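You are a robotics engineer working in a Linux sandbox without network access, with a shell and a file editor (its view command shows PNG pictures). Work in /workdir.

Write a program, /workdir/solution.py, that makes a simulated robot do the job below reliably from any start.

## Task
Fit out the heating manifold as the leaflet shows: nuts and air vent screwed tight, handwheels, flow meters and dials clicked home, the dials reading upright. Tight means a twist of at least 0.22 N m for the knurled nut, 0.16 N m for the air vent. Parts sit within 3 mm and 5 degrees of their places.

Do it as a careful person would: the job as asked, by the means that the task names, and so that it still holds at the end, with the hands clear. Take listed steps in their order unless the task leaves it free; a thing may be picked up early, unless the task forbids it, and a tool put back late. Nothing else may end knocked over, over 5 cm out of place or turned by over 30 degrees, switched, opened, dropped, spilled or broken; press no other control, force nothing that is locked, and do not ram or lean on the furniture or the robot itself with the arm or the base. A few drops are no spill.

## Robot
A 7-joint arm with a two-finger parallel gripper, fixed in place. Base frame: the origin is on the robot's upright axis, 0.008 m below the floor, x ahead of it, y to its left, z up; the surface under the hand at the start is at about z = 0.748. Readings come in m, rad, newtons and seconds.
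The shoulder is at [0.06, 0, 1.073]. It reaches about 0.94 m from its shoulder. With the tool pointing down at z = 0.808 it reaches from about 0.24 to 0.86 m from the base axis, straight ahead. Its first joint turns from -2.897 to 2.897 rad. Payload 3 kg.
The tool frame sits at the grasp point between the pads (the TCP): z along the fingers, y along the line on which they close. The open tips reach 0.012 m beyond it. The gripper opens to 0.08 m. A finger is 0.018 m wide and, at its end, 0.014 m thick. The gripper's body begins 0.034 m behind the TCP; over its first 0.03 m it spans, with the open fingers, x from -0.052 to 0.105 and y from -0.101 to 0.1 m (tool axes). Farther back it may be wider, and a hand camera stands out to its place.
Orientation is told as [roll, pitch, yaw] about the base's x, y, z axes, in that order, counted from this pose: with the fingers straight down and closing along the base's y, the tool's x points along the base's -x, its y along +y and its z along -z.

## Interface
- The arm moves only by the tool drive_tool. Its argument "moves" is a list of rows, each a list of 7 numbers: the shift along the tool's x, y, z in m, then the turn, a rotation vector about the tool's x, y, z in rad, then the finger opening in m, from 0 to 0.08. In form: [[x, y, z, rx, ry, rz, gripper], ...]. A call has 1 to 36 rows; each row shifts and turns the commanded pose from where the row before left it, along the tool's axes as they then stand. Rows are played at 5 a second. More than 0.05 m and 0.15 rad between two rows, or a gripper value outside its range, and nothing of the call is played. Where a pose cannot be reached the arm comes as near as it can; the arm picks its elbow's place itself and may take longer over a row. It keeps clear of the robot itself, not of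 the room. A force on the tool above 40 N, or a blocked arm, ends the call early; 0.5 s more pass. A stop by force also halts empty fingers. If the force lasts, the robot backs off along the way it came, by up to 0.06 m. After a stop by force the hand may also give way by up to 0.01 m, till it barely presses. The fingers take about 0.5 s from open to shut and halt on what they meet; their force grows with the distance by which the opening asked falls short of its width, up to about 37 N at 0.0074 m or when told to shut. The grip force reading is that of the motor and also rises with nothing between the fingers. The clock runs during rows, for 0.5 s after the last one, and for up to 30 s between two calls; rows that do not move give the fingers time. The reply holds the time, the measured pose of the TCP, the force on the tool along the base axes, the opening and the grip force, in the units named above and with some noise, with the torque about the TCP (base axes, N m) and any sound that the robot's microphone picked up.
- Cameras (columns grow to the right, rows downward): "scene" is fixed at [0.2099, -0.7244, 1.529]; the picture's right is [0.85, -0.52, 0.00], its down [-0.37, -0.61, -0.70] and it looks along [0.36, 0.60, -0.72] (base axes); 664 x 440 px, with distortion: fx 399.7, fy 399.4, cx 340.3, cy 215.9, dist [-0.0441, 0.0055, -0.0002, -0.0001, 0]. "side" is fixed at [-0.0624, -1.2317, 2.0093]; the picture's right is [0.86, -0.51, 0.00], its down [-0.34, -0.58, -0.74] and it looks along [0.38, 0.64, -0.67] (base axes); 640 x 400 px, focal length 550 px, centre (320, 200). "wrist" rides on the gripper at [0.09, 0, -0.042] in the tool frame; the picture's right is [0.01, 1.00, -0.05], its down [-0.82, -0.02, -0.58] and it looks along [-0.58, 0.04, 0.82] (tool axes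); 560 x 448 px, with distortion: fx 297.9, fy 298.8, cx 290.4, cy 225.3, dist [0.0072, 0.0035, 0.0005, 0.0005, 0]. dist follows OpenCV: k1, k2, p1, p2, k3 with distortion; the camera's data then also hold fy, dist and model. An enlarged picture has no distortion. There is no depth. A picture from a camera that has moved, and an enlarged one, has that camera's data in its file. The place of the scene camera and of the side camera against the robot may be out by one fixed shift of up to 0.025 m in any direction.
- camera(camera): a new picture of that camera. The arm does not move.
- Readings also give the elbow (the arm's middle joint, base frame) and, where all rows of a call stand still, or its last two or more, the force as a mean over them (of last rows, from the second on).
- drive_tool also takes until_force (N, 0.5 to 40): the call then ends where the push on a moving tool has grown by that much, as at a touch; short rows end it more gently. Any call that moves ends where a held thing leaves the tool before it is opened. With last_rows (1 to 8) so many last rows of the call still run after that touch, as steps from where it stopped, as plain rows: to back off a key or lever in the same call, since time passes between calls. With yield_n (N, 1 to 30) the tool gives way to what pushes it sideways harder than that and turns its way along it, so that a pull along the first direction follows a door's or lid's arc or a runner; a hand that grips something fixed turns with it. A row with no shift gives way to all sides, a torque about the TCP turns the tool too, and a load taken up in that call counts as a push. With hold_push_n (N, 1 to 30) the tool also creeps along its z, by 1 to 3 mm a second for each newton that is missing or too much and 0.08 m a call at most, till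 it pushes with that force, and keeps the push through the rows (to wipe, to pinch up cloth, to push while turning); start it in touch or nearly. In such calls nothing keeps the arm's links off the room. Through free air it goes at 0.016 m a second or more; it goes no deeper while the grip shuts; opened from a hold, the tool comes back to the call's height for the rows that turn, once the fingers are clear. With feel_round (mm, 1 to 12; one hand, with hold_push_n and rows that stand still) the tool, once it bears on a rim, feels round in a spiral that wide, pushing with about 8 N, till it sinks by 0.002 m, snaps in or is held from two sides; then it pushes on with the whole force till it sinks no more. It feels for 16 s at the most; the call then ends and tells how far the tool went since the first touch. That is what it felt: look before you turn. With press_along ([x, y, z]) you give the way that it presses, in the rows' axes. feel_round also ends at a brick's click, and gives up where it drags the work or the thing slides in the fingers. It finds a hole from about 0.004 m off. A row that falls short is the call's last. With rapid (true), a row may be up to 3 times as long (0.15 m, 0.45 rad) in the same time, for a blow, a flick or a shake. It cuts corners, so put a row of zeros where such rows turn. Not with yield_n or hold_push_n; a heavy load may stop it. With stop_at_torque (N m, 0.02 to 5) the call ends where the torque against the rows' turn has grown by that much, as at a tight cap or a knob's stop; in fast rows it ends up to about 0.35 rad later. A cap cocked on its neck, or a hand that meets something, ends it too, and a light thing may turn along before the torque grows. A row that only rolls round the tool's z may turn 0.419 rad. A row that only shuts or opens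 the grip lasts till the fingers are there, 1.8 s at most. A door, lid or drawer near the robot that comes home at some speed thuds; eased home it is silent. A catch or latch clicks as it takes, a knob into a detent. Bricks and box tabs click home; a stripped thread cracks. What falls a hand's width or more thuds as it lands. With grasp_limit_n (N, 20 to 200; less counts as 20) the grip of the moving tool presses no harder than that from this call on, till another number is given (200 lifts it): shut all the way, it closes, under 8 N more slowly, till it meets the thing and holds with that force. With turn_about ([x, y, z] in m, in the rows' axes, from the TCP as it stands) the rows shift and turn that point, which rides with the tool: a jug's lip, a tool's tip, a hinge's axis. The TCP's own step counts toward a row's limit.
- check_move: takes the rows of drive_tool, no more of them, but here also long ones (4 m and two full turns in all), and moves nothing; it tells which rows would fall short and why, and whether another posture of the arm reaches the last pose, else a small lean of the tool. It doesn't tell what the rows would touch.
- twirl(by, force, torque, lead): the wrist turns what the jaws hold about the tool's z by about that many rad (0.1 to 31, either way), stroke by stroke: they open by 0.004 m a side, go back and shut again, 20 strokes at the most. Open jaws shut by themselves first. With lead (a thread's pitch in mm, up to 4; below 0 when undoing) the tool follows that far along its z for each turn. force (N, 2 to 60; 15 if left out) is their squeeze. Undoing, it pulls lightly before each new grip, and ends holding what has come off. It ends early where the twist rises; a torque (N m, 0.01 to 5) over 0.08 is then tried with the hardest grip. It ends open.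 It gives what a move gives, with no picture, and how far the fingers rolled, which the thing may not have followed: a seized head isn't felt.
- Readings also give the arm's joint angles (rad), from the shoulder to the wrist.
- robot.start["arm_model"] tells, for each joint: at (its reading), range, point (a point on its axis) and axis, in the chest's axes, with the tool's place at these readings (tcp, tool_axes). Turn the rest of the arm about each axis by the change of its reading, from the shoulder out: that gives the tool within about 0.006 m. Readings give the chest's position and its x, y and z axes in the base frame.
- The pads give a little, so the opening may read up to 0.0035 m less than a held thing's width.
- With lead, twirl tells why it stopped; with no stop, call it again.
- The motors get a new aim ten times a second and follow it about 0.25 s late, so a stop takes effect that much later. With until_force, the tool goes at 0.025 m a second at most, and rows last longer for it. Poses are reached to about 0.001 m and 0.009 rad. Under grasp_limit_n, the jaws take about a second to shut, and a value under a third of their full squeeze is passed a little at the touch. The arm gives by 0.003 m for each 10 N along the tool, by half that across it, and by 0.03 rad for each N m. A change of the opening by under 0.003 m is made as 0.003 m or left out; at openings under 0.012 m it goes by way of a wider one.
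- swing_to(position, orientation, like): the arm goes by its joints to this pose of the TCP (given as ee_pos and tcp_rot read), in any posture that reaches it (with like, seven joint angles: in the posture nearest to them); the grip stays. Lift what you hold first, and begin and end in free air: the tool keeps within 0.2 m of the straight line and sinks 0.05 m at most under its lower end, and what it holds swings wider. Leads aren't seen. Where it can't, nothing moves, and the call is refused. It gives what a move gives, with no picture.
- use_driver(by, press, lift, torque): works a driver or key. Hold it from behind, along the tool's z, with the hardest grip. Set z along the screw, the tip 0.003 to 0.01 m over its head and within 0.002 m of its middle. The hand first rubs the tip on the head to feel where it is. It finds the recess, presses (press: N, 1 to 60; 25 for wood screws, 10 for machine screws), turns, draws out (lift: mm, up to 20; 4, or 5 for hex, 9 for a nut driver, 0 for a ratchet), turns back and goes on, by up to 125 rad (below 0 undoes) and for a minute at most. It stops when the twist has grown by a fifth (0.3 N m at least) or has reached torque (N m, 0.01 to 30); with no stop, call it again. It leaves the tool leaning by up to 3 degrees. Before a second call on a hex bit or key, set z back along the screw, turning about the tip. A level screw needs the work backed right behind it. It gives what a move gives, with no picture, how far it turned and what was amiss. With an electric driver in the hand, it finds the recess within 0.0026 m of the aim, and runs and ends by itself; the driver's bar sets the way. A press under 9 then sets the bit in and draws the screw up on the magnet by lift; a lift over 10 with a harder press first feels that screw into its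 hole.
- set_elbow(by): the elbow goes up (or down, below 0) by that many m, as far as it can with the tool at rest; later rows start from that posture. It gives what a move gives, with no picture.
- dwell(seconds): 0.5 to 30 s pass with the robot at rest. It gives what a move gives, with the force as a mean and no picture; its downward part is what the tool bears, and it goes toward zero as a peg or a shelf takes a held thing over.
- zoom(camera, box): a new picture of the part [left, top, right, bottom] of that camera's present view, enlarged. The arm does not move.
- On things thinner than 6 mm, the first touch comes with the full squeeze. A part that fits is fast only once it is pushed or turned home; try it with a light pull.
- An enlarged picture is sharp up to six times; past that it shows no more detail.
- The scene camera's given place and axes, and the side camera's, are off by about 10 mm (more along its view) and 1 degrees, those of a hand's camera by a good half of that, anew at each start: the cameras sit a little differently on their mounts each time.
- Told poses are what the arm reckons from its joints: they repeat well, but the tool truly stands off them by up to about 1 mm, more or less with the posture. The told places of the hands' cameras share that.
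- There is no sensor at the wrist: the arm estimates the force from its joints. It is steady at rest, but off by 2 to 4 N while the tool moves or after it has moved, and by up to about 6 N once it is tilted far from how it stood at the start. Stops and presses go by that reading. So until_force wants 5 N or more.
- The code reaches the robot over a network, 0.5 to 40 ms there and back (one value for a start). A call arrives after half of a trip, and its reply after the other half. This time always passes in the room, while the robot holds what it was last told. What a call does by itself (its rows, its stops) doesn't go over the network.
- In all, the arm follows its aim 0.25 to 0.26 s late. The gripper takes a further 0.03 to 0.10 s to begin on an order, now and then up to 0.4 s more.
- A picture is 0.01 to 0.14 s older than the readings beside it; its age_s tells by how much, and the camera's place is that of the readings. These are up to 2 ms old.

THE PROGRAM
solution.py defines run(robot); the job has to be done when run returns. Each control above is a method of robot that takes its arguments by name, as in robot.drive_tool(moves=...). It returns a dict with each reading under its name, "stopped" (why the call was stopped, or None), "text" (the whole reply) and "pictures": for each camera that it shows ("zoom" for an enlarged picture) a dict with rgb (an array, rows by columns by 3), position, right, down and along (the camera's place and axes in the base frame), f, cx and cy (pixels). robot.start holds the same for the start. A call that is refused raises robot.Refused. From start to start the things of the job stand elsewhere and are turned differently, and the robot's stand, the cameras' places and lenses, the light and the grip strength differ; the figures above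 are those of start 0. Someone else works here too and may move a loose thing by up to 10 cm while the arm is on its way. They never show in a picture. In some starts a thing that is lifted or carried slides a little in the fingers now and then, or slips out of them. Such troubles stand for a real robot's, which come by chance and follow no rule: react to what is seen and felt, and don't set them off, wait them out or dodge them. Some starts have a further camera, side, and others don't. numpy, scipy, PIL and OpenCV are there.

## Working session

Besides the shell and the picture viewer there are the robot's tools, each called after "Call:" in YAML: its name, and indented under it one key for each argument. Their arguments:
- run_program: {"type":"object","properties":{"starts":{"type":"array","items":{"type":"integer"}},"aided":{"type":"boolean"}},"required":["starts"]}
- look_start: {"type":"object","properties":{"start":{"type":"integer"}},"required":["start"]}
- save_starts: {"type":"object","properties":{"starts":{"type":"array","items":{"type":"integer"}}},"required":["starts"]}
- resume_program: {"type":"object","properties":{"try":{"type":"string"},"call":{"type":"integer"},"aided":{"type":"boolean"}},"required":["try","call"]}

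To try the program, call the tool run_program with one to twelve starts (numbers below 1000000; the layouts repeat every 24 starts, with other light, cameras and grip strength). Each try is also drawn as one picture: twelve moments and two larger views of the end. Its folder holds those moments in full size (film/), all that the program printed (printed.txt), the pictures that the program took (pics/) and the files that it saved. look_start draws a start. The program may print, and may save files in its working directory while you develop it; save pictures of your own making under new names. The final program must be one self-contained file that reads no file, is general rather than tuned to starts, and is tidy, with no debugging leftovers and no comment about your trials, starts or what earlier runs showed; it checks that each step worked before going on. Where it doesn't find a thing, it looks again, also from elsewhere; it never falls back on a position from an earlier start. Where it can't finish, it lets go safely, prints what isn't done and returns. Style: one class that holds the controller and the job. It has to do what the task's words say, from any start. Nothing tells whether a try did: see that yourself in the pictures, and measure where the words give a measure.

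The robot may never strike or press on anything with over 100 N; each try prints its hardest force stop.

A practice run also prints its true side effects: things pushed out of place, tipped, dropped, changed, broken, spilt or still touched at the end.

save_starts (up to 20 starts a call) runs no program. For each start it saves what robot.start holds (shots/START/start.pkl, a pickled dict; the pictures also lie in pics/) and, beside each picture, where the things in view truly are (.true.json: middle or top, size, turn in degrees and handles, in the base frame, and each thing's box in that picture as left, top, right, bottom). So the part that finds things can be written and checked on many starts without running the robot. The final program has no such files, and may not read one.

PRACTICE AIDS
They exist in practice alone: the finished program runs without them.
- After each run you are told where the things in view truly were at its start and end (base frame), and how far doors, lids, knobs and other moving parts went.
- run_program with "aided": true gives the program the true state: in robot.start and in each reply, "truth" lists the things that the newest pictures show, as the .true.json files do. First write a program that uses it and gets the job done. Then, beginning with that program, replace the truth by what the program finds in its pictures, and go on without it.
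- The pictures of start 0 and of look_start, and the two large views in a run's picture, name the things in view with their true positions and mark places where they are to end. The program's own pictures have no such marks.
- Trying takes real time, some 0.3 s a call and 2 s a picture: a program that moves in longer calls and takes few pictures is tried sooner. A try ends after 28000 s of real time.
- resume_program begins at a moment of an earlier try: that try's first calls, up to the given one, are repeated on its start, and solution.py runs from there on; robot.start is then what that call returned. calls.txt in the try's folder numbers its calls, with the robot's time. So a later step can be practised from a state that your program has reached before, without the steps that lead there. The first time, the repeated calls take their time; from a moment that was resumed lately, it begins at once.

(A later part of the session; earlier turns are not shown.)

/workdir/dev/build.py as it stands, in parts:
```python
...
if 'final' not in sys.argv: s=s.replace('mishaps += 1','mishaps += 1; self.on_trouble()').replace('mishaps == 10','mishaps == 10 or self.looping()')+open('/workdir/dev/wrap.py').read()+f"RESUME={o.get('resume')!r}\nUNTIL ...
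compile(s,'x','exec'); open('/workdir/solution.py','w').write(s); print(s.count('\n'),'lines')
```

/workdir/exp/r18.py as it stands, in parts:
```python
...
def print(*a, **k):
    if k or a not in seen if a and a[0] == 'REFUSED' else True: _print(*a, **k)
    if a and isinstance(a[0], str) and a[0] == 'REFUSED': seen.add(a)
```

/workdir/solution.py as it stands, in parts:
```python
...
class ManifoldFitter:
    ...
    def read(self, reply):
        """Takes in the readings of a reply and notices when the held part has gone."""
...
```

Call:
run_program:
  starts: [216,217,218,219,220,221,222,223,224,225,226,227]

```text
start 216: the program ran to its end; ended at 1301 s after 411 calls; force stops 0; side effects: none; picture: runs/071_start216/film.png
truly, at the start (base frame, m): valve insert middle [0.727, 0.046, 0.77], turned -150.0 degrees; valve insert middle [0.79, 0.072, 0.77], turned 141.0 degrees; valve insert middle [0.605, 0.261, 0.77], turned 123.0 degrees; knurled nut middle [0.798, 0.294, 0.755], turned 23.0 degrees; knurled nut middle [0.504, 0.197, 0.755], turned 8.0 degrees; knurled nut middle [0.847, 0.111, 0.755], turned 170.0 degrees; blue handwheel middle [0.561, -0.478, 0.759], turned -93.0 degrees; green handwheel middle [0.578, -0.319, 0.759], turned -96.0 degrees; yellow handwheel middle [0.548, -0.397, 0.759], turned -95.0 degrees; flow meter middle [0.472, -0.283, 0.759], turned 150.0 degrees; flow meter middle [0.744, -0.178, 0.759], turned 139.0 degrees; flow meter middle [0.475, -0.503, 0.759], turned 11.0 degrees; pressure gauge middle [0.55, 0.108, 0.767], turned 68.0 degrees; dial thermometer middle [0.354, -0.475, 0.767], turned -15.0 degrees; air vent middle [0.486, -0.377, 0.764], turned -106.0 degrees
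truly, at the end (base frame, m): valve insert middle [0.648, -0.165, 0.831], turned -149.0 degrees; valve insert middle [0.655, -0.106, 0.831], turned 143.0 degrees; valve insert middle [0.662, -0.046, 0.831], turned 162.0 degrees; knurled nut middle [0.649, -0.165, 0.823], turned -143.0 degrees; knurled nut middle [0.662, -0.046, 0.823], turned 2.0 degrees; knurled nut middle [0.655, -0.106, 0.823], turned 134.0 degrees; blue handwheel middle [0.662, -0.046, 0.854], turned -143.0 degrees; green handwheel middle [0.655, -0.106, 0.854], turned 140.0 degrees; yellow handwheel middle [0.649, -0.165, 0.854], turned -96.0 degrees; flow meter middle [0.576, -0.097, 0.836], turned -161.0 degrees; flow meter middle [0.569, -0.156, 0.836], turned -150.0 degrees; flow meter middle [0.583, -0.037, 0.836], turned 102.0 degrees; pressure gauge middle [0.669, 0.016, 0.828], turned -96.0 degrees; dial thermometer middle [0.59, 0.025, 0.828], turned -96.0 degrees; air vent middle [0.642, -0.227, 0.836], turned 53.0 degrees; valve block middle [0.687, 0.196, 0.757], turned -110.0 degrees

start 217: the program ran to its end; ended at 1153 s after 365 calls; force stops 0; side effects: none; picture: runs/071_start217/film.png
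truly, at the start (base frame, m): valve insert middle [0.787, 0.322, 0.764], turned -65.0 degrees; valve insert middle [0.599, 0.378, 0.764], turned 126.0 degrees; valve insert middle [0.752, 0.378, 0.764], turned -39.0 degrees; knurled nut middle [0.773, 0.259, 0.75], turned 62.0 degrees; knurled nut middle [0.576, 0.551, 0.75], turned -128.0 degrees; knurled nut middle [0.489, 0.337, 0.75], turned -116.0 degrees; blue handwheel middle [0.492, -0.118, 0.753], turned -90.0 degrees; green handwheel middle [0.62, -0.113, 0.753], turned -105.0 degrees; yellow handwheel middle [0.587, -0.182, 0.753], turned -74.0 degrees; flow meter middle [0.882, -0.254, 0.753], turned 47.0 degrees; flow meter middle [0.809, 0.018, 0.753], turned -82.0 degrees; flow meter middle [0.886, -0.204, 0.753], turned -105.0 degrees; pressure gauge middle [0.773, 0.138, 0.761], turned 21.0 degrees; dial thermometer middle [0.54, -0.266, 0.761], turned 102.0 degrees; air vent middle [0.461, -0.246, 0.758], turned -92.0 degrees; valve block middle [0.67, 0.51, 0.766], turned -78.0 degrees
truly, at the end (base frame, m): valve insert middle [0.668, 0.141, 0.821], turned -59.0 degrees; valve insert middle [0.674, 0.085, 0.821], turned -117.0 degrees; valve insert middle [0.662, 0.197, 0.821], turned -33.0 degrees; knurled nut middle [0.674, 0.085, 0.813], turned 113.0 degrees; knurled nut middle [0.668, 0.141, 0.813], turned -95.0 degrees; knurled nut middle [0.661, 0.197, 0.813], turned -99.0 degrees; blue handwheel middle [0.661, 0.197, 0.842], turned 107.0 degrees; green handwheel middle [0.668, 0.141, 0.842], turned -37.0 degrees; yellow handwheel middle [0.674, 0.085, 0.842], turned -153.0 degrees; flow meter middle [0.6, 0.076, 0.826], turned -170.0 degrees; flow meter middle [0.587, 0.188,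 0.826], turned 127.0 degrees; flow meter middle [0.593, 0.132, 0.826], turned -86.0 degrees; pressure gauge middle [0.655, 0.255, 0.818], turned -83.0 degrees; dial thermometer middle [0.58, 0.246, 0.818], turned -83.0 degrees; air vent middle [0.681, 0.027, 0.825], turned -20.0 degrees; valve block middle [0.67, 0.51, 0.766], turned -78.0 degrees

start 218: the program ran to its end; ended at 1409 s after 462 calls; force stops 0; side effects: none; picture: runs/071_start218/film.png
truly, at the start (base frame, m): valve insert middle [0.646, 0.242, 0.761], turned -124.0 degrees; valve insert middle [0.831, 0.191, 0.761], turned 76.0 degrees; valve insert middle [0.839, 0.281, 0.761], turned 36.0 degrees; knurled nut middle [0.629, -0.188, 0.744], turned 9.0 degrees; knurled nut middle [0.511, 0.086, 0.744], turned 93.0 degrees; knurled nut middle [0.628, 0.391, 0.744], turned -176.0 degrees; blue handwheel middle [0.765, 0.141, 0.748], turned -59.0 degrees; green handwheel middle [0.639, -0.26, 0.748], turned -90.0 degrees; yellow handwheel middle [0.656, -0.348, 0.748], turned -66.0 degrees; flow meter middle [0.849, -0.35, 0.749], turned -36.0 degrees; flow meter middle [0.57, -0.334, 0.749], turned -153.0 degrees; flow meter middle [0.536, -0.443, 0.749], turned 1.0 degrees; pressure gauge middle [0.562, 0.289, 0.757], turned -63.0 degrees; dial thermometer middle [0.863, -0.239, 0.757], turned -174.0 degrees; air vent middle [0.506, -0.229, 0.753], turned -106.0 degrees
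truly, at the end (base frame, m): valve insert middle [0.711, -0.02, 0.824], turned -41.0 degrees; valve insert middle [0.704, 0.107, 0.824], turned -126.0 degrees; knurled nut middle [0.711, -0.02, 0.816], turned -33.0 degrees; knurled nut middle [0.707, 0.043, 0.816], turned 107.0 degrees; knurled nut middle [0.703, 0.107, 0.816], turned 93.0 degrees; blue handwheel middle [0.703, 0.107, 0.849], turned -77.0 degrees; green handwheel middle [0.707, 0.043, 0.849], turned -136.0 degrees; yellow handwheel middle [0.711, -0.02, 0.849], turned -67.0 degrees; flow meter middle [0.627, -0.025, 0.83], turned 170.0 degrees; flow meter middle [0.623, 0.038, 0.83], turned -38.0 degrees; flow meter middle [0.619, 0.101, 0.83], turned 131.0 degrees; pressure gauge middle [0.699, 0.172, 0.821], turned -87.0 degrees; dial thermometer middle [0.615, 0.167, 0.821], turned -87.0 degrees; air vent middle [0.715, -0.085, 0.829], turned -70.0 degrees; valve block middle [0.737, 0.385, 0.746], turned -77.0 degrees; leaflet middle [0.973, 0.043, 0.871], turned -87.0 degrees

start 219: the program ran to its end; ended at 1284 s after 415 calls; force stops 0; side effects: none; picture: runs/071_start219/film.png
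truly, at the start (base frame, m): valve insert middle [0.337, 0.813, 0.768], turned -133.0 degrees; valve insert middle [0.277, 0.443, 0.768], turned 141.0 degrees; valve insert middle [0.512, 0.653, 0.768], turned -135.0 degrees; knurled nut middle [0.599, 0.567, 0.752], turned 74.0 degrees; knurled nut middle [0.721, 0.199, 0.752], turned -39.0 degrees; knurled nut middle [0.193, 0.574, 0.752], turned 4.0 degrees; blue handwheel middle [0.177, 0.702, 0.756], turned -50.0 degrees; green handwheel middle [0.722, 0.115, 0.756], turned -14.0 degrees; yellow handwheel middle [0.687, 0.259, 0.756], turned -45.0 degrees; flow meter middle [0.72, 0.457, 0.756], turned 34.0 degrees; flow meter middle [0.901, 0.085, 0.756], turned -7.0 degrees; flow meter middle [0.773, -0.025, 0.756], turned -42.0 degrees; pressure gauge middle [0.468, 0.763, 0.765], turned -168.0 degrees; dial thermometer middle [0.455, 0.344, 0.765], turned -11.0 degrees; air vent middle [0.644, 0.187, 0.761], turned 31.0 degrees
truly, at the end (base frame, m): valve insert middle [0.622, 0.402, 0.831], turned -41.0 degrees; valve insert middle [0.534, 0.49, 0.831], turned 146.0 degrees; valve insert middle [0.578, 0.446, 0.831], turned -120.0 degrees; knurled nut middle [0.622, 0.402, 0.823], turned -14.0 degrees; knurled nut middle [0.578, 0.445, 0.823], turned 127.0 degrees; knurled nut middle [0.534, 0.489, 0.823], turned 144.0 degrees; blue handwheel middle [0.534, 0.489, 0.855], turned -44.0 degrees; green handwheel middle [0.578, 0.445, 0.855], turned -60.0 degrees; yellow handwheel middle [0.622, 0.402, 0.855], turned -119.0 degrees; flow meter middle [0.476, 0.431, 0.836], turned -106.0 degrees; flow meter middle [0.564, 0.343, 0.836], turned 117.0 degrees; flow meter middle [0.52, 0.387, 0.836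], turned -140.0 degrees; pressure gauge middle [0.489, 0.535, 0.828], turned -45.0 degrees; dial thermometer middle [0.43, 0.476, 0.828], turned -46.0 degrees; air vent middle [0.668, 0.356, 0.835], turned 135.0 degrees; valve block middle [0.324, 0.693, 0.754], turned -64.0 degrees

start 220: the program ran to its end; ended at 1046 s after 368 calls; force stops 0; side effects: none; picture: runs/071_start220/film.png
truly, at the start (base frame, m): valve insert middle [0.836, 0.417, 0.756], turned -88.0 degrees; valve insert middle [0.736, 0.138, 0.756], turned 135.0 degrees; valve insert middle [0.581, 0.414, 0.756], turned -106.0 degrees; knurled nut middle [0.488, 0.005, 0.741], turned 179.0 degrees; knurled nut middle [0.473, -0.073, 0.741], turned -3.0 degrees; knurled nut middle [0.73, 0.247, 0.741], turned -53.0 degrees; blue handwheel middle [0.61, -0.162, 0.745], turned -97.0 degrees; green handwheel middle [0.57, -0.217, 0.745], turned -101.0 degrees; yellow handwheel middle [0.587, 0.356, 0.745], turned -110.0 degrees; flow meter middle [0.837, -0.255, 0.745], turned -91.0 degrees; flow meter middle [0.513, -0.14, 0.745], turned -114.0 degrees; flow meter middle [0.745, -0.052, 0.745], turned 99.0 degrees; pressure gauge middle [0.502, 0.161, 0.753], turned -50.0 degrees; dial thermometer middle [0.44, -0.283, 0.753], turned -4.0 degrees; air vent middle [0.425, -0.169, 0.749], turned -140.0 degrees; meter block middle [0.724, -0.209, 0.743], turned -61.0 degrees
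truly, at the end (base frame, m): valve insert middle [0.662, 0.052, 0.814], turned 44.0 degrees; valve insert middle [0.663, 0.111, 0.814], turned 98.0 degrees; valve insert middle [0.664, 0.168, 0.814], turned -101.0 degrees; knurled nut middle [0.664, 0.168, 0.807], turned -31.0 degrees; knurled nut middle [0.663, 0.11, 0.807], turned 160.0 degrees; knurled nut middle [0.661, 0.052, 0.807], turned -118.0 degrees; blue handwheel middle [0.664, 0.168, 0.837], turned -80.0 degrees; green handwheel middle [0.663, 0.11, 0.837], turned -169.0 degrees; yellow handwheel middle [0.661, 0.052, 0.837], turned -99.0 degrees; flow meter middle [0.584, 0.054, 0.82], turned -110.0 degrees; flow meter middle [0.587, 0.17, 0.82], turned 150.0 degrees; flow meter middle [0.585, 0.112, 0.82], turned -107.0 degrees; pressure gauge middle [0.665, 0.228, 0.812], turned -91.0 degrees; dial thermometer middle [0.588, 0.23, 0.812], turned -91.0 degrees; air vent middle [0.66, -0.007, 0.819], turned -151.0 degrees; valve block middle [0.692, 0.46, 0.743], turned -116.0 degrees

start 221: the program ran to its end; ended at 1239 s after 434 calls; force stops 1, the hardest at 51 N; side effects: none; picture: runs/071_start221/film.png
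truly, at the start (base frame, m): valve insert middle [0.612, 0.554, 0.77], turned -56.0 degrees; valve insert middle [0.803, 0.135, 0.77], turned 119.0 degrees; valve insert middle [0.525, 0.519, 0.77], turned -139.0 degrees; knurled nut middle [0.574, 0.45, 0.754], turned 59.0 degrees; knurled nut middle [0.761, 0.292, 0.754], turned -74.0 degrees; knurled nut middle [0.439, 0.309, 0.754], turned 49.0 degrees; blue handwheel middle [0.622, -0.149, 0.757], turned -100.0 degrees; green handwheel middle [0.531, -0.141, 0.757], turned -63.0 degrees; yellow handwheel middle [0.554, -0.211, 0.757], turned -102.0 degrees; flow meter middle [0.702, -0.232, 0.758], turned 42.0 degrees; flow meter middle [0.61, -0.342, 0.758], turned 87.0 degrees; flow meter middle [0.87, -0.096, 0.758], turned -107.0 degrees; pressure gauge middle [0.502, 0.234, 0.766], turned -91.0 degrees; dial thermometer middle [0.467, -0.065, 0.766], turned -123.0 degrees; air vent middle [0.87, -0.303, 0.763], turned -14.0 degrees
truly, at the end (base frame, m): valve insert middle [0.683, 0.098, 0.832], turned -50.0 degrees; valve insert middle [0.688, 0.036, 0.832], turned 136.0 degrees; valve insert middle [0.676, 0.159, 0.832], turned -135.0 degrees; knurled nut middle [0.683, 0.097, 0.824], turned 19.0 degrees; knurled nut middle [0.676, 0.159, 0.824], turned 11.0 degrees; knurled nut middle [0.689, 0.036, 0.824], turned 68.0 degrees; blue handwheel middle [0.676, 0.159, 0.856], turned -173.0 degrees; green handwheel middle [0.683, 0.097, 0.856], turned -97.0 degrees; yellow handwheel middle [0.689, 0.036, 0.856], turned -103.0 degrees; flow meter middle [0.6, 0.089, 0.838], turned -98.0 degrees; flow meter middle [0.594, 0.151, 0.838], turned 157.0 degrees; flow meter middle [0.606, 0.027, 0.838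], turned -149.0 degrees; pressure gauge middle [0.67, 0.223, 0.829], turned -85.0 degrees; dial thermometer middle [0.587, 0.215, 0.829], turned -85.0 degrees; air vent middle [0.695, -0.028, 0.837], turned 58.0 degrees; valve block middle [0.653, 0.412, 0.755], turned -119.0 degrees

start 222: the program ran to its end; ended at 1285 s after 439 calls; force stops 0; side effects: none; picture: runs/071_start222/film.png
truly, at the start (base frame, m): valve insert middle [0.813, 0.237, 0.772], turned 93.0 degrees; valve insert middle [0.669, 0.349, 0.772], turned -107.0 degrees; valve insert middle [0.609, 0.413, 0.772], turned -165.0 degrees; knurled nut middle [0.816, 0.343, 0.757], turned 2.0 degrees; knurled nut middle [0.519, 0.168, 0.757], turned -41.0 degrees; knurled nut middle [0.693, -0.162, 0.757], turned -43.0 degrees; blue handwheel middle [0.531, 0.307, 0.76], turned -69.0 degrees; green handwheel middle [0.7, -0.112, 0.76], turned -81.0 degrees; yellow handwheel middle [0.713, -0.281, 0.76], turned -53.0 degrees; flow meter middle [0.611, -0.334, 0.761], turned 29.0 degrees; flow meter middle [0.682, -0.344, 0.761], turned -74.0 degrees; flow meter middle [0.622, -0.184, 0.761], turned -50.0 degrees; pressure gauge middle [0.827, 0.439, 0.769], turned 129.0 degrees; dial thermometer middle [0.645, -0.411, 0.769], turned -146.0 degrees; air vent middle [0.864, -0.321, 0.765], turned -73.0 degrees
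truly, at the end (base frame, m): valve insert middle [0.747, 0.038, 0.83], turned 109.0 degrees; valve insert middle [0.739, 0.154, 0.83], turned -48.0 degrees; valve insert middle [0.743, 0.095, 0.83], turned 167.0 degrees; knurled nut middle [0.747, 0.037, 0.823], turned -66.0 degrees; knurled nut middle [0.739, 0.154, 0.823], turned -41.0 degrees; knurled nut middle [0.743, 0.096, 0.823], turned 85.0 degrees; blue handwheel middle [0.739, 0.154, 0.853], turned -164.0 degrees; green handwheel middle [0.743, 0.096, 0.853], turned 113.0 degrees; yellow handwheel middle [0.747, 0.037, 0.853], turned -133.0 degrees; flow meter middle [0.665, 0.091, 0.836], turned -105.0 degrees; flow meter middle [0.669, 0.032, 0.836], turned -93.0 degrees; flow meter middle [0.662, 0.149, 0.836], turned 132.0 degrees; pressure gauge middle [0.735, 0.214, 0.828], turned -87.0 degrees; dial thermometer middle [0.658, 0.209, 0.828], turned -87.0 degrees; air vent middle [0.751, -0.023, 0.835], turned 16.0 degrees; valve block middle [0.729, 0.366, 0.758], turned -70.0 degrees

start 223: the program ran to its end; ended at 1255 s after 432 calls; force stops 0; side effects: none; picture: runs/071_start223/film.png
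truly, at the start (base frame, m): valve insert middle [0.715, 0.433, 0.758], turned -28.0 degrees; valve insert middle [0.344, 0.417, 0.758], turned -123.0 degrees; valve insert middle [0.402, 0.424, 0.758], turned -129.0 degrees; knurled nut middle [0.406, 0.362, 0.743], turned -3.0 degrees; knurled nut middle [0.748, 0.334, 0.743], turned -160.0 degrees; knurled nut middle [0.439, -0.105, 0.743], turned 132.0 degrees; blue handwheel middle [0.499, 0.523, 0.746], turned -88.0 degrees; green handwheel middle [0.487, -0.045, 0.746], turned -45.0 degrees; yellow handwheel middle [0.547, -0.101, 0.746], turned -86.0 degrees; flow meter middle [0.482, -0.272, 0.747], turned -74.0 degrees; flow meter middle [0.758, 0.003, 0.747], turned 105.0 degrees; flow meter middle [0.781, -0.102, 0.747], turned -43.0 degrees; pressure gauge middle [0.749, 0.259, 0.755], turned -92.0 degrees; dial thermometer middle [0.724, 0.135, 0.755], turned 95.0 degrees; air vent middle [0.76, -0.304, 0.751], turned 106.0 degrees; valve block middle [0.602, 0.523, 0.744], turned -60.0 degrees
truly, at the end (base frame, m): valve insert middle [0.631, 0.106, 0.817], turned -25.0 degrees; valve insert middle [0.626, 0.165, 0.817], turned -117.0 degrees; valve insert middle [0.621, 0.223, 0.817], turned -124.0 degrees; knurled nut middle [0.621, 0.223, 0.81], turned -129.0 degrees; knurled nut middle [0.631, 0.106, 0.81], turned 43.0 degrees; knurled nut middle [0.626, 0.165, 0.81], turned 28.0 degrees; blue handwheel middle [0.621, 0.223, 0.84], turned -49.0 degrees; green handwheel middle [0.626, 0.165, 0.84], turned -91.0 degrees; yellow handwheel middle [0.631, 0.106, 0.84], turned -65.0 degrees; flow meter middle [0.542, 0.216, 0.822], turned 156.0 degrees; flow meter middle [0.552, 0.099, 0.822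], turned -126.0 degrees; flow meter middle [0.547, 0.158, 0.822], turned -104.0 degrees; pressure gauge middle [0.615, 0.284, 0.814], turned -86.0 degrees; dial thermometer middle [0.537, 0.277, 0.814], turned -85.0 degrees; air vent middle [0.636, 0.045, 0.822], turned -92.0 degrees; valve block middle [0.602, 0.523, 0.744], turned -60.0 degrees

start 224: the program ran to its end; ended at 1135 s after 369 calls; force stops 0; side effects: none; picture: runs/071_start224/film.png
truly, at the start (base frame, m): valve insert middle [0.619, -0.129, 0.767], turned 115.0 degrees; valve insert middle [0.683, 0.055, 0.767], turned -70.0 degrees; valve insert middle [0.84, -0.271, 0.767], turned -72.0 degrees; knurled nut middle [0.884, -0.037, 0.752], turned -41.0 degrees; knurled nut middle [0.767, -0.338, 0.752], turned -29.0 degrees; knurled nut middle [0.671, -0.116, 0.752], turned -153.0 degrees; blue handwheel middle [0.168, -0.558, 0.756], turned -136.0 degrees; green handwheel middle [0.277, -0.573, 0.756], turned -109.0 degrees; yellow handwheel middle [0.323, -0.563, 0.756], turned -132.0 degrees; flow meter middle [0.15, -0.709, 0.756], turned 1.0 degrees; flow meter middle [0.243, -0.523, 0.756], turned 90.0 degrees; flow meter middle [0.224, -0.743, 0.756], turned 15.0 degrees; pressure gauge middle [0.545, -0.49, 0.764], turned 94.0 degrees; dial thermometer middle [0.124, -0.589, 0.764], turned 77.0 degrees; air vent middle [0.06, -0.658, 0.76], turned 136.0 degrees
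truly, at the end (base frame, m): valve insert middle [0.567, -0.38, 0.823], turned 154.0 degrees; valve insert middle [0.526, -0.419, 0.823], turned -63.0 degrees; valve insert middle [0.485, -0.457, 0.823], turned -90.0 degrees; knurled nut middle [0.485, -0.457, 0.816], turned -164.0 degrees; knurled nut middle [0.526, -0.419, 0.816], turned 72.0 degrees; knurled nut middle [0.566, -0.38, 0.816], turned 127.0 degrees; blue handwheel middle [0.566, -0.38, 0.845], turned -75.0 degrees; green handwheel middle [0.526, -0.419, 0.845], turned -98.0 degrees; yellow handwheel middle [0.485, -0.457, 0.845], turned 58.0 degrees; flow meter middle [0.515, -0.326, 0.828], turned 129.0 degrees; flow meter middle [0.474, -0.364, 0.828], turned 178.0 degrees; flow meter middle [0.433, -0.403, 0.828], turned -145.0 degrees; pressure gauge middle [0.609, -0.34, 0.821], turned -137.0 degrees; dial thermometer middle [0.557, -0.286, 0.821], turned -136.0 degrees; air vent middle [0.443, -0.497, 0.828], turned 162.0 degrees; valve block middle [0.814, -0.203, 0.754], turned 176.0 degrees

start 225: the program ran to its end; ended at 1157 s after 375 calls; force stops 0; side effects: none; picture: runs/071_start225/film.png
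truly, at the start (base frame, m): valve insert middle [0.557, 0.21, 0.77], turned -68.0 degrees; valve insert middle [0.668, 0.261, 0.77], turned -30.0 degrees; valve insert middle [0.821, -0.009, 0.77], turned 90.0 degrees; knurled nut middle [0.493, -0.208, 0.756], turned -164.0 degrees; knurled nut middle [0.483, 0.104, 0.756], turned -51.0 degrees; knurled nut middle [0.604, 0.175, 0.756], turned -102.0 degrees; blue handwheel middle [0.606, -0.486, 0.759], turned -57.0 degrees; green handwheel middle [0.482, -0.354, 0.759], turned -79.0 degrees; yellow handwheel middle [0.55, -0.335, 0.759], turned -96.0 degrees; flow meter middle [0.766, -0.257, 0.759], turned 111.0 degrees; flow meter middle [0.809, -0.126, 0.759], turned 81.0 degrees; flow meter middle [0.778, -0.206, 0.759], turned -43.0 degrees; pressure gauge middle [0.736, 0.069, 0.767], turned -10.0 degrees; dial thermometer middle [0.414, -0.329, 0.767], turned -106.0 degrees; air vent middle [0.637, -0.628, 0.763], turned -85.0 degrees
truly, at the end (base frame, m): valve insert middle [0.687, -0.081, 0.826], turned -75.0 degrees; valve insert middle [0.681, -0.137, 0.826], turned -19.0 degrees; valve insert middle [0.676, -0.192, 0.826], turned 95.0 degrees; knurled nut middle [0.676, -0.192, 0.818], turned 70.0 degrees; knurled nut middle [0.681, -0.137, 0.818], turned -21.0 degrees; knurled nut middle [0.687, -0.082, 0.818], turned 133.0 degrees; blue handwheel middle [0.687, -0.082, 0.847], turned 27.0 degrees; green handwheel middle [0.681, -0.137, 0.847], turned -37.0 degrees; yellow handwheel middle [0.676, -0.192, 0.847], turned -175.0 degrees; flow meter middle [0.614, -0.074, 0.83], turned 125.0 degrees; flow meter middle [0.608, -0.129, 0.83], turned -158.0 degrees; flow meter middle [0.602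, -0.184, 0.83], turned -157.0 degrees; pressure gauge middle [0.693, -0.024, 0.823], turned -96.0 degrees; dial thermometer middle [0.62, -0.017, 0.823], turned -96.0 degrees; air vent middle [0.67, -0.249, 0.83], turned -127.0 degrees; valve block middle [0.791, 0.192, 0.757], turned -134.0 degrees

start 226: the program ran to its end; ended at 1243 s after 412 calls; force stops 0; side effects: none; picture: runs/071_start226/film.png
truly, at the start (base frame, m): valve insert middle [0.493, 0.03, 0.759], turned 2.0 degrees; valve insert middle [0.519, 0.288, 0.759], turned -112.0 degrees; valve insert middle [0.551, 0.376, 0.759], turned 145.0 degrees; knurled nut middle [0.824, 0.324, 0.743], turned -134.0 degrees; knurled nut middle [0.433, 0.118, 0.743], turned -80.0 degrees; knurled nut middle [0.802, 0.134, 0.743], turned -167.0 degrees; blue handwheel middle [0.59, -0.476, 0.747], turned -98.0 degrees; green handwheel middle [0.577, -0.371, 0.747], turned -103.0 degrees; yellow handwheel middle [0.599, -0.287, 0.747], turned -128.0 degrees; flow meter middle [0.504, -0.244, 0.747], turned 128.0 degrees; flow meter middle [0.683, -0.563, 0.747], turned 151.0 degrees; flow meter middle [0.764, -0.227, 0.747], turned 43.0 degrees; pressure gauge middle [0.868, 0.218, 0.756], turned 171.0 degrees; dial thermometer middle [0.784, -0.075, 0.756], turned 169.0 degrees; air vent middle [0.516, -0.337, 0.752], turned -104.0 degrees
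truly, at the end (base frame, m): valve insert middle [0.677, -0.153, 0.819], turned 24.0 degrees; valve insert middle [0.687, -0.034, 0.819], turned -73.0 degrees; valve insert middle [0.682, -0.093, 0.819], turned 145.0 degrees; knurled nut middle [0.677, -0.153, 0.811], turned -14.0 degrees; knurled nut middle [0.682, -0.093, 0.811], turned -120.0 degrees; knurled nut middle [0.687, -0.034, 0.811], turned -118.0 degrees; blue handwheel middle [0.687, -0.034, 0.842], turned 178.0 degrees; green handwheel middle [0.682, -0.093, 0.842], turned -138.0 degrees; yellow handwheel middle [0.677, -0.153, 0.842], turned -73.0 degrees; flow meter middle [0.603, -0.086, 0.824], turned -44.0 degrees; flow meter middle [0.608, -0.027, 0.824], turned -117.0 degrees; flow meter middle [0.598, -0.146, 0.824], turned -156.0 degrees; pressure gauge middle [0.693, 0.027, 0.816], turned -95.0 degrees; dial thermometer middle [0.614, 0.034, 0.816], turned -95.0 degrees; air vent middle [0.671, -0.214, 0.823], turned 83.0 degrees; valve block middle [0.715, 0.258, 0.745], turned -70.0 degrees

start 227: the program ran to its end; ended at 1170 s after 385 calls; force stops 0; side effects: none; picture: runs/071_start227/film.png
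truly, at the start (base frame, m): valve insert middle [0.335, 0.834, 0.76], turned -82.0 degrees; valve insert middle [0.364, 0.772, 0.76], turned 140.0 degrees; valve insert middle [0.42, 0.324, 0.76], turned 55.0 degrees; knurled nut middle [0.603, 0.531, 0.745], turned 107.0 degrees; knurled nut middle [0.259, 0.53, 0.745], turned 162.0 degrees; knurled nut middle [0.343, 0.601, 0.745], turned -22.0 degrees; blue handwheel middle [0.771, 0.158, 0.748], turned -68.0 degrees; green handwheel middle [0.648, 0.284, 0.748], turned -77.0 degrees; yellow handwheel middle [0.698, 0.22, 0.748], turned -45.0 degrees; flow meter middle [0.549, 0.15, 0.749], turned -86.0 degrees; flow meter middle [0.62, 0.191, 0.749], turned -137.0 degrees; flow meter middle [0.757, 0.258, 0.748], turned 147.0 degrees; pressure gauge middle [0.138, 0.562, 0.757], turned 87.0 degrees; dial thermometer middle [0.644, 0.096, 0.757], turned 42.0 degrees; air vent middle [0.881, 0.109, 0.753], turned 49.0 degrees; valve block middle [0.378, 0.699, 0.746], turned 4.0 degrees
truly, at the end (base frame, m): valve insert middle [0.601, 0.43, 0.819], turned 10.0 degrees; valve insert middle [0.558, 0.47, 0.819], turned 126.0 degrees; valve insert middle [0.515, 0.51, 0.819], turned 72.0 degrees; knurled nut middle [0.602, 0.43, 0.812], turned -136.0 degrees; knurled nut middle [0.515, 0.51, 0.812], turned 105.0 degrees; knurled nut middle [0.558, 0.47, 0.812], turned -23.0 degrees; blue handwheel middle [0.515, 0.51, 0.842], turned -74.0 degrees; green handwheel middle [0.558, 0.47, 0.842], turned -35.0 degrees; yellow handwheel middle [0.602, 0.43, 0.842], turned -46.0 degrees; flow meter middle [0.461, 0.452, 0.825], turned 145.0 degrees; flow meter middle [0.505, 0.412, 0.825], turned -104.0 degrees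; flow meter middle [0.548, 0.372, 0.825], turned -104.0 degrees; pressure gauge middle [0.47, 0.552, 0.817], turned -43.0 degrees; dial thermometer middle [0.416, 0.494, 0.817], turned -42.0 degrees; air vent middle [0.647, 0.388, 0.824], turned -52.0 degrees; valve block middle [0.378, 0.699, 0.746], turned 4.0 degrees
```

View /workdir/runs/071_start218/film.png

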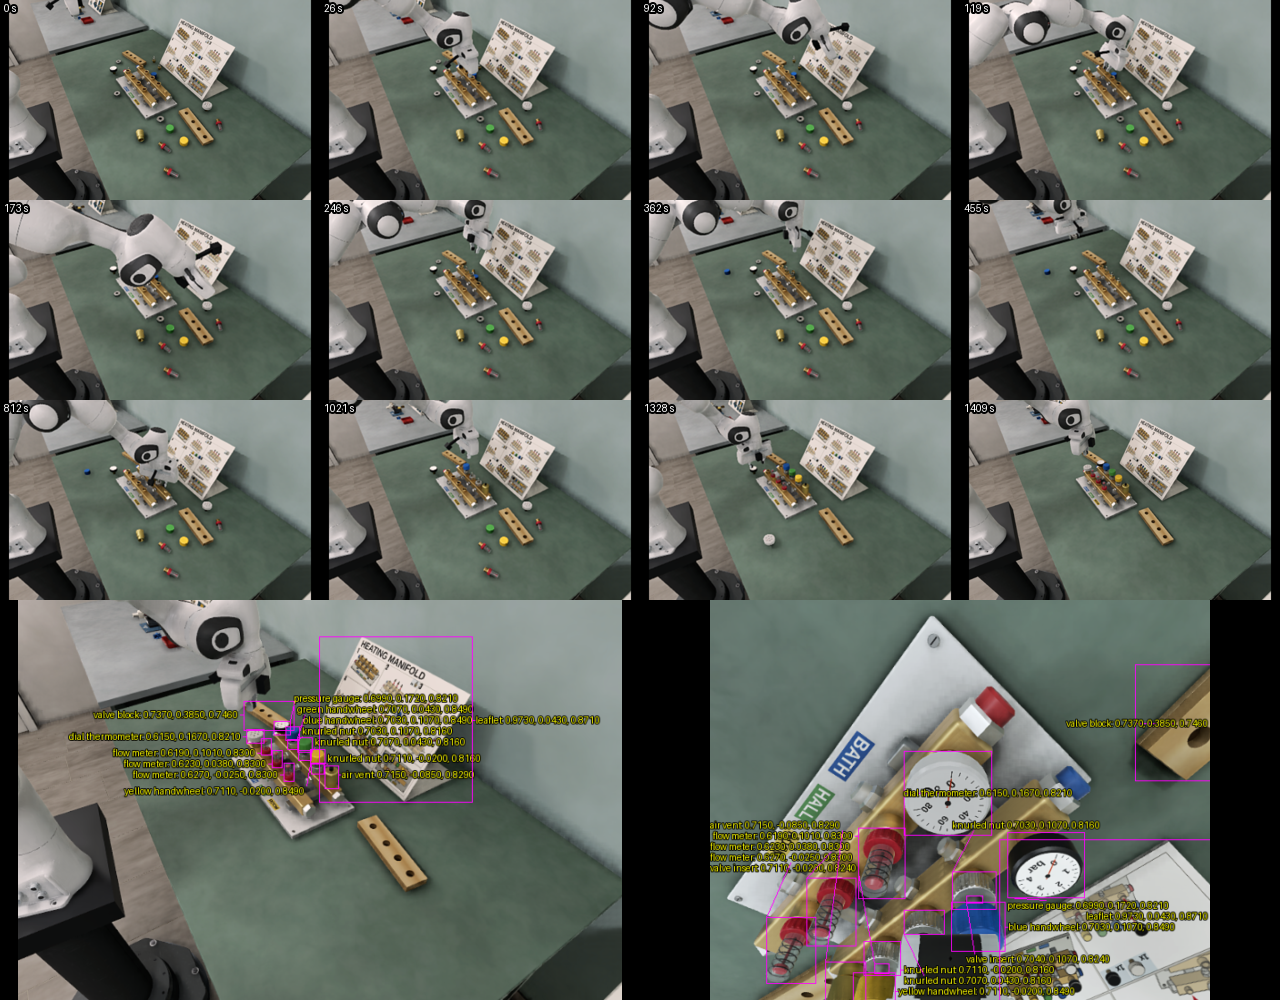

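```bash
cd /workdir && cmp solution.py tmp/final_v11.py && cmp solution.py runs/071_start227/solution.py && echo "final build = the one just run"; grep -nE "open\(|pickle|truth|print\(|^class |^import |^from " solution.py; cat runs/071_start*/printed.txt | wc -c; python - <<'E'
import re,collections
s=open('/workdir/solution.py').read(); n=collections.Counter(re.findall(r'\w+',s))
print('unused:',[w for w in re.findall(r'def (\w+)',s)+re.findall(r'^([A-Z_]+) =',s,re.M) if n[w]<2])
import glob
for f in sorted(glob.glob('/workdir/runs/071_start*/calls.txt')):
    c=''.join(l.split()[-1][0] for l in open(f)); first=c.index('cddd')
    print(f.split('/')[-2],'further surveys of the bench:',len(re.findall(r'(?:s+dc){6}',c[first:])))
E
```

```text
final build = the one just run
9:import contextlib
10:import functools
11:import itertools
12:from types import SimpleNamespace as Record
14:import cv2
15:import numpy as np
16:from scipy.optimize import least_squares
17:from scipy.spatial.transform import Rotation
366:class ManifoldFitter:
1532:            print(f'Stopped because {trouble}. Not fitted: {left}.')
0
unused: ['__init__']
071_start216 further surveys of the bench: 1
071_start217 further surveys of the bench: 0
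071_start218 further surveys of the bench: 2
071_start219 further surveys of the bench: 1
071_start220 further surveys of the bench: 0
071_start221 further surveys of the bench: 2
071_start222 further surveys of the bench: 2
071_start223 further surveys of the bench: 0
071_start224 further surveys of the bench: 0
071_start225 further surveys of the bench: 0
071_start226 further surveys of the bench: 0
071_start227 further surveys of the bench: 0
```

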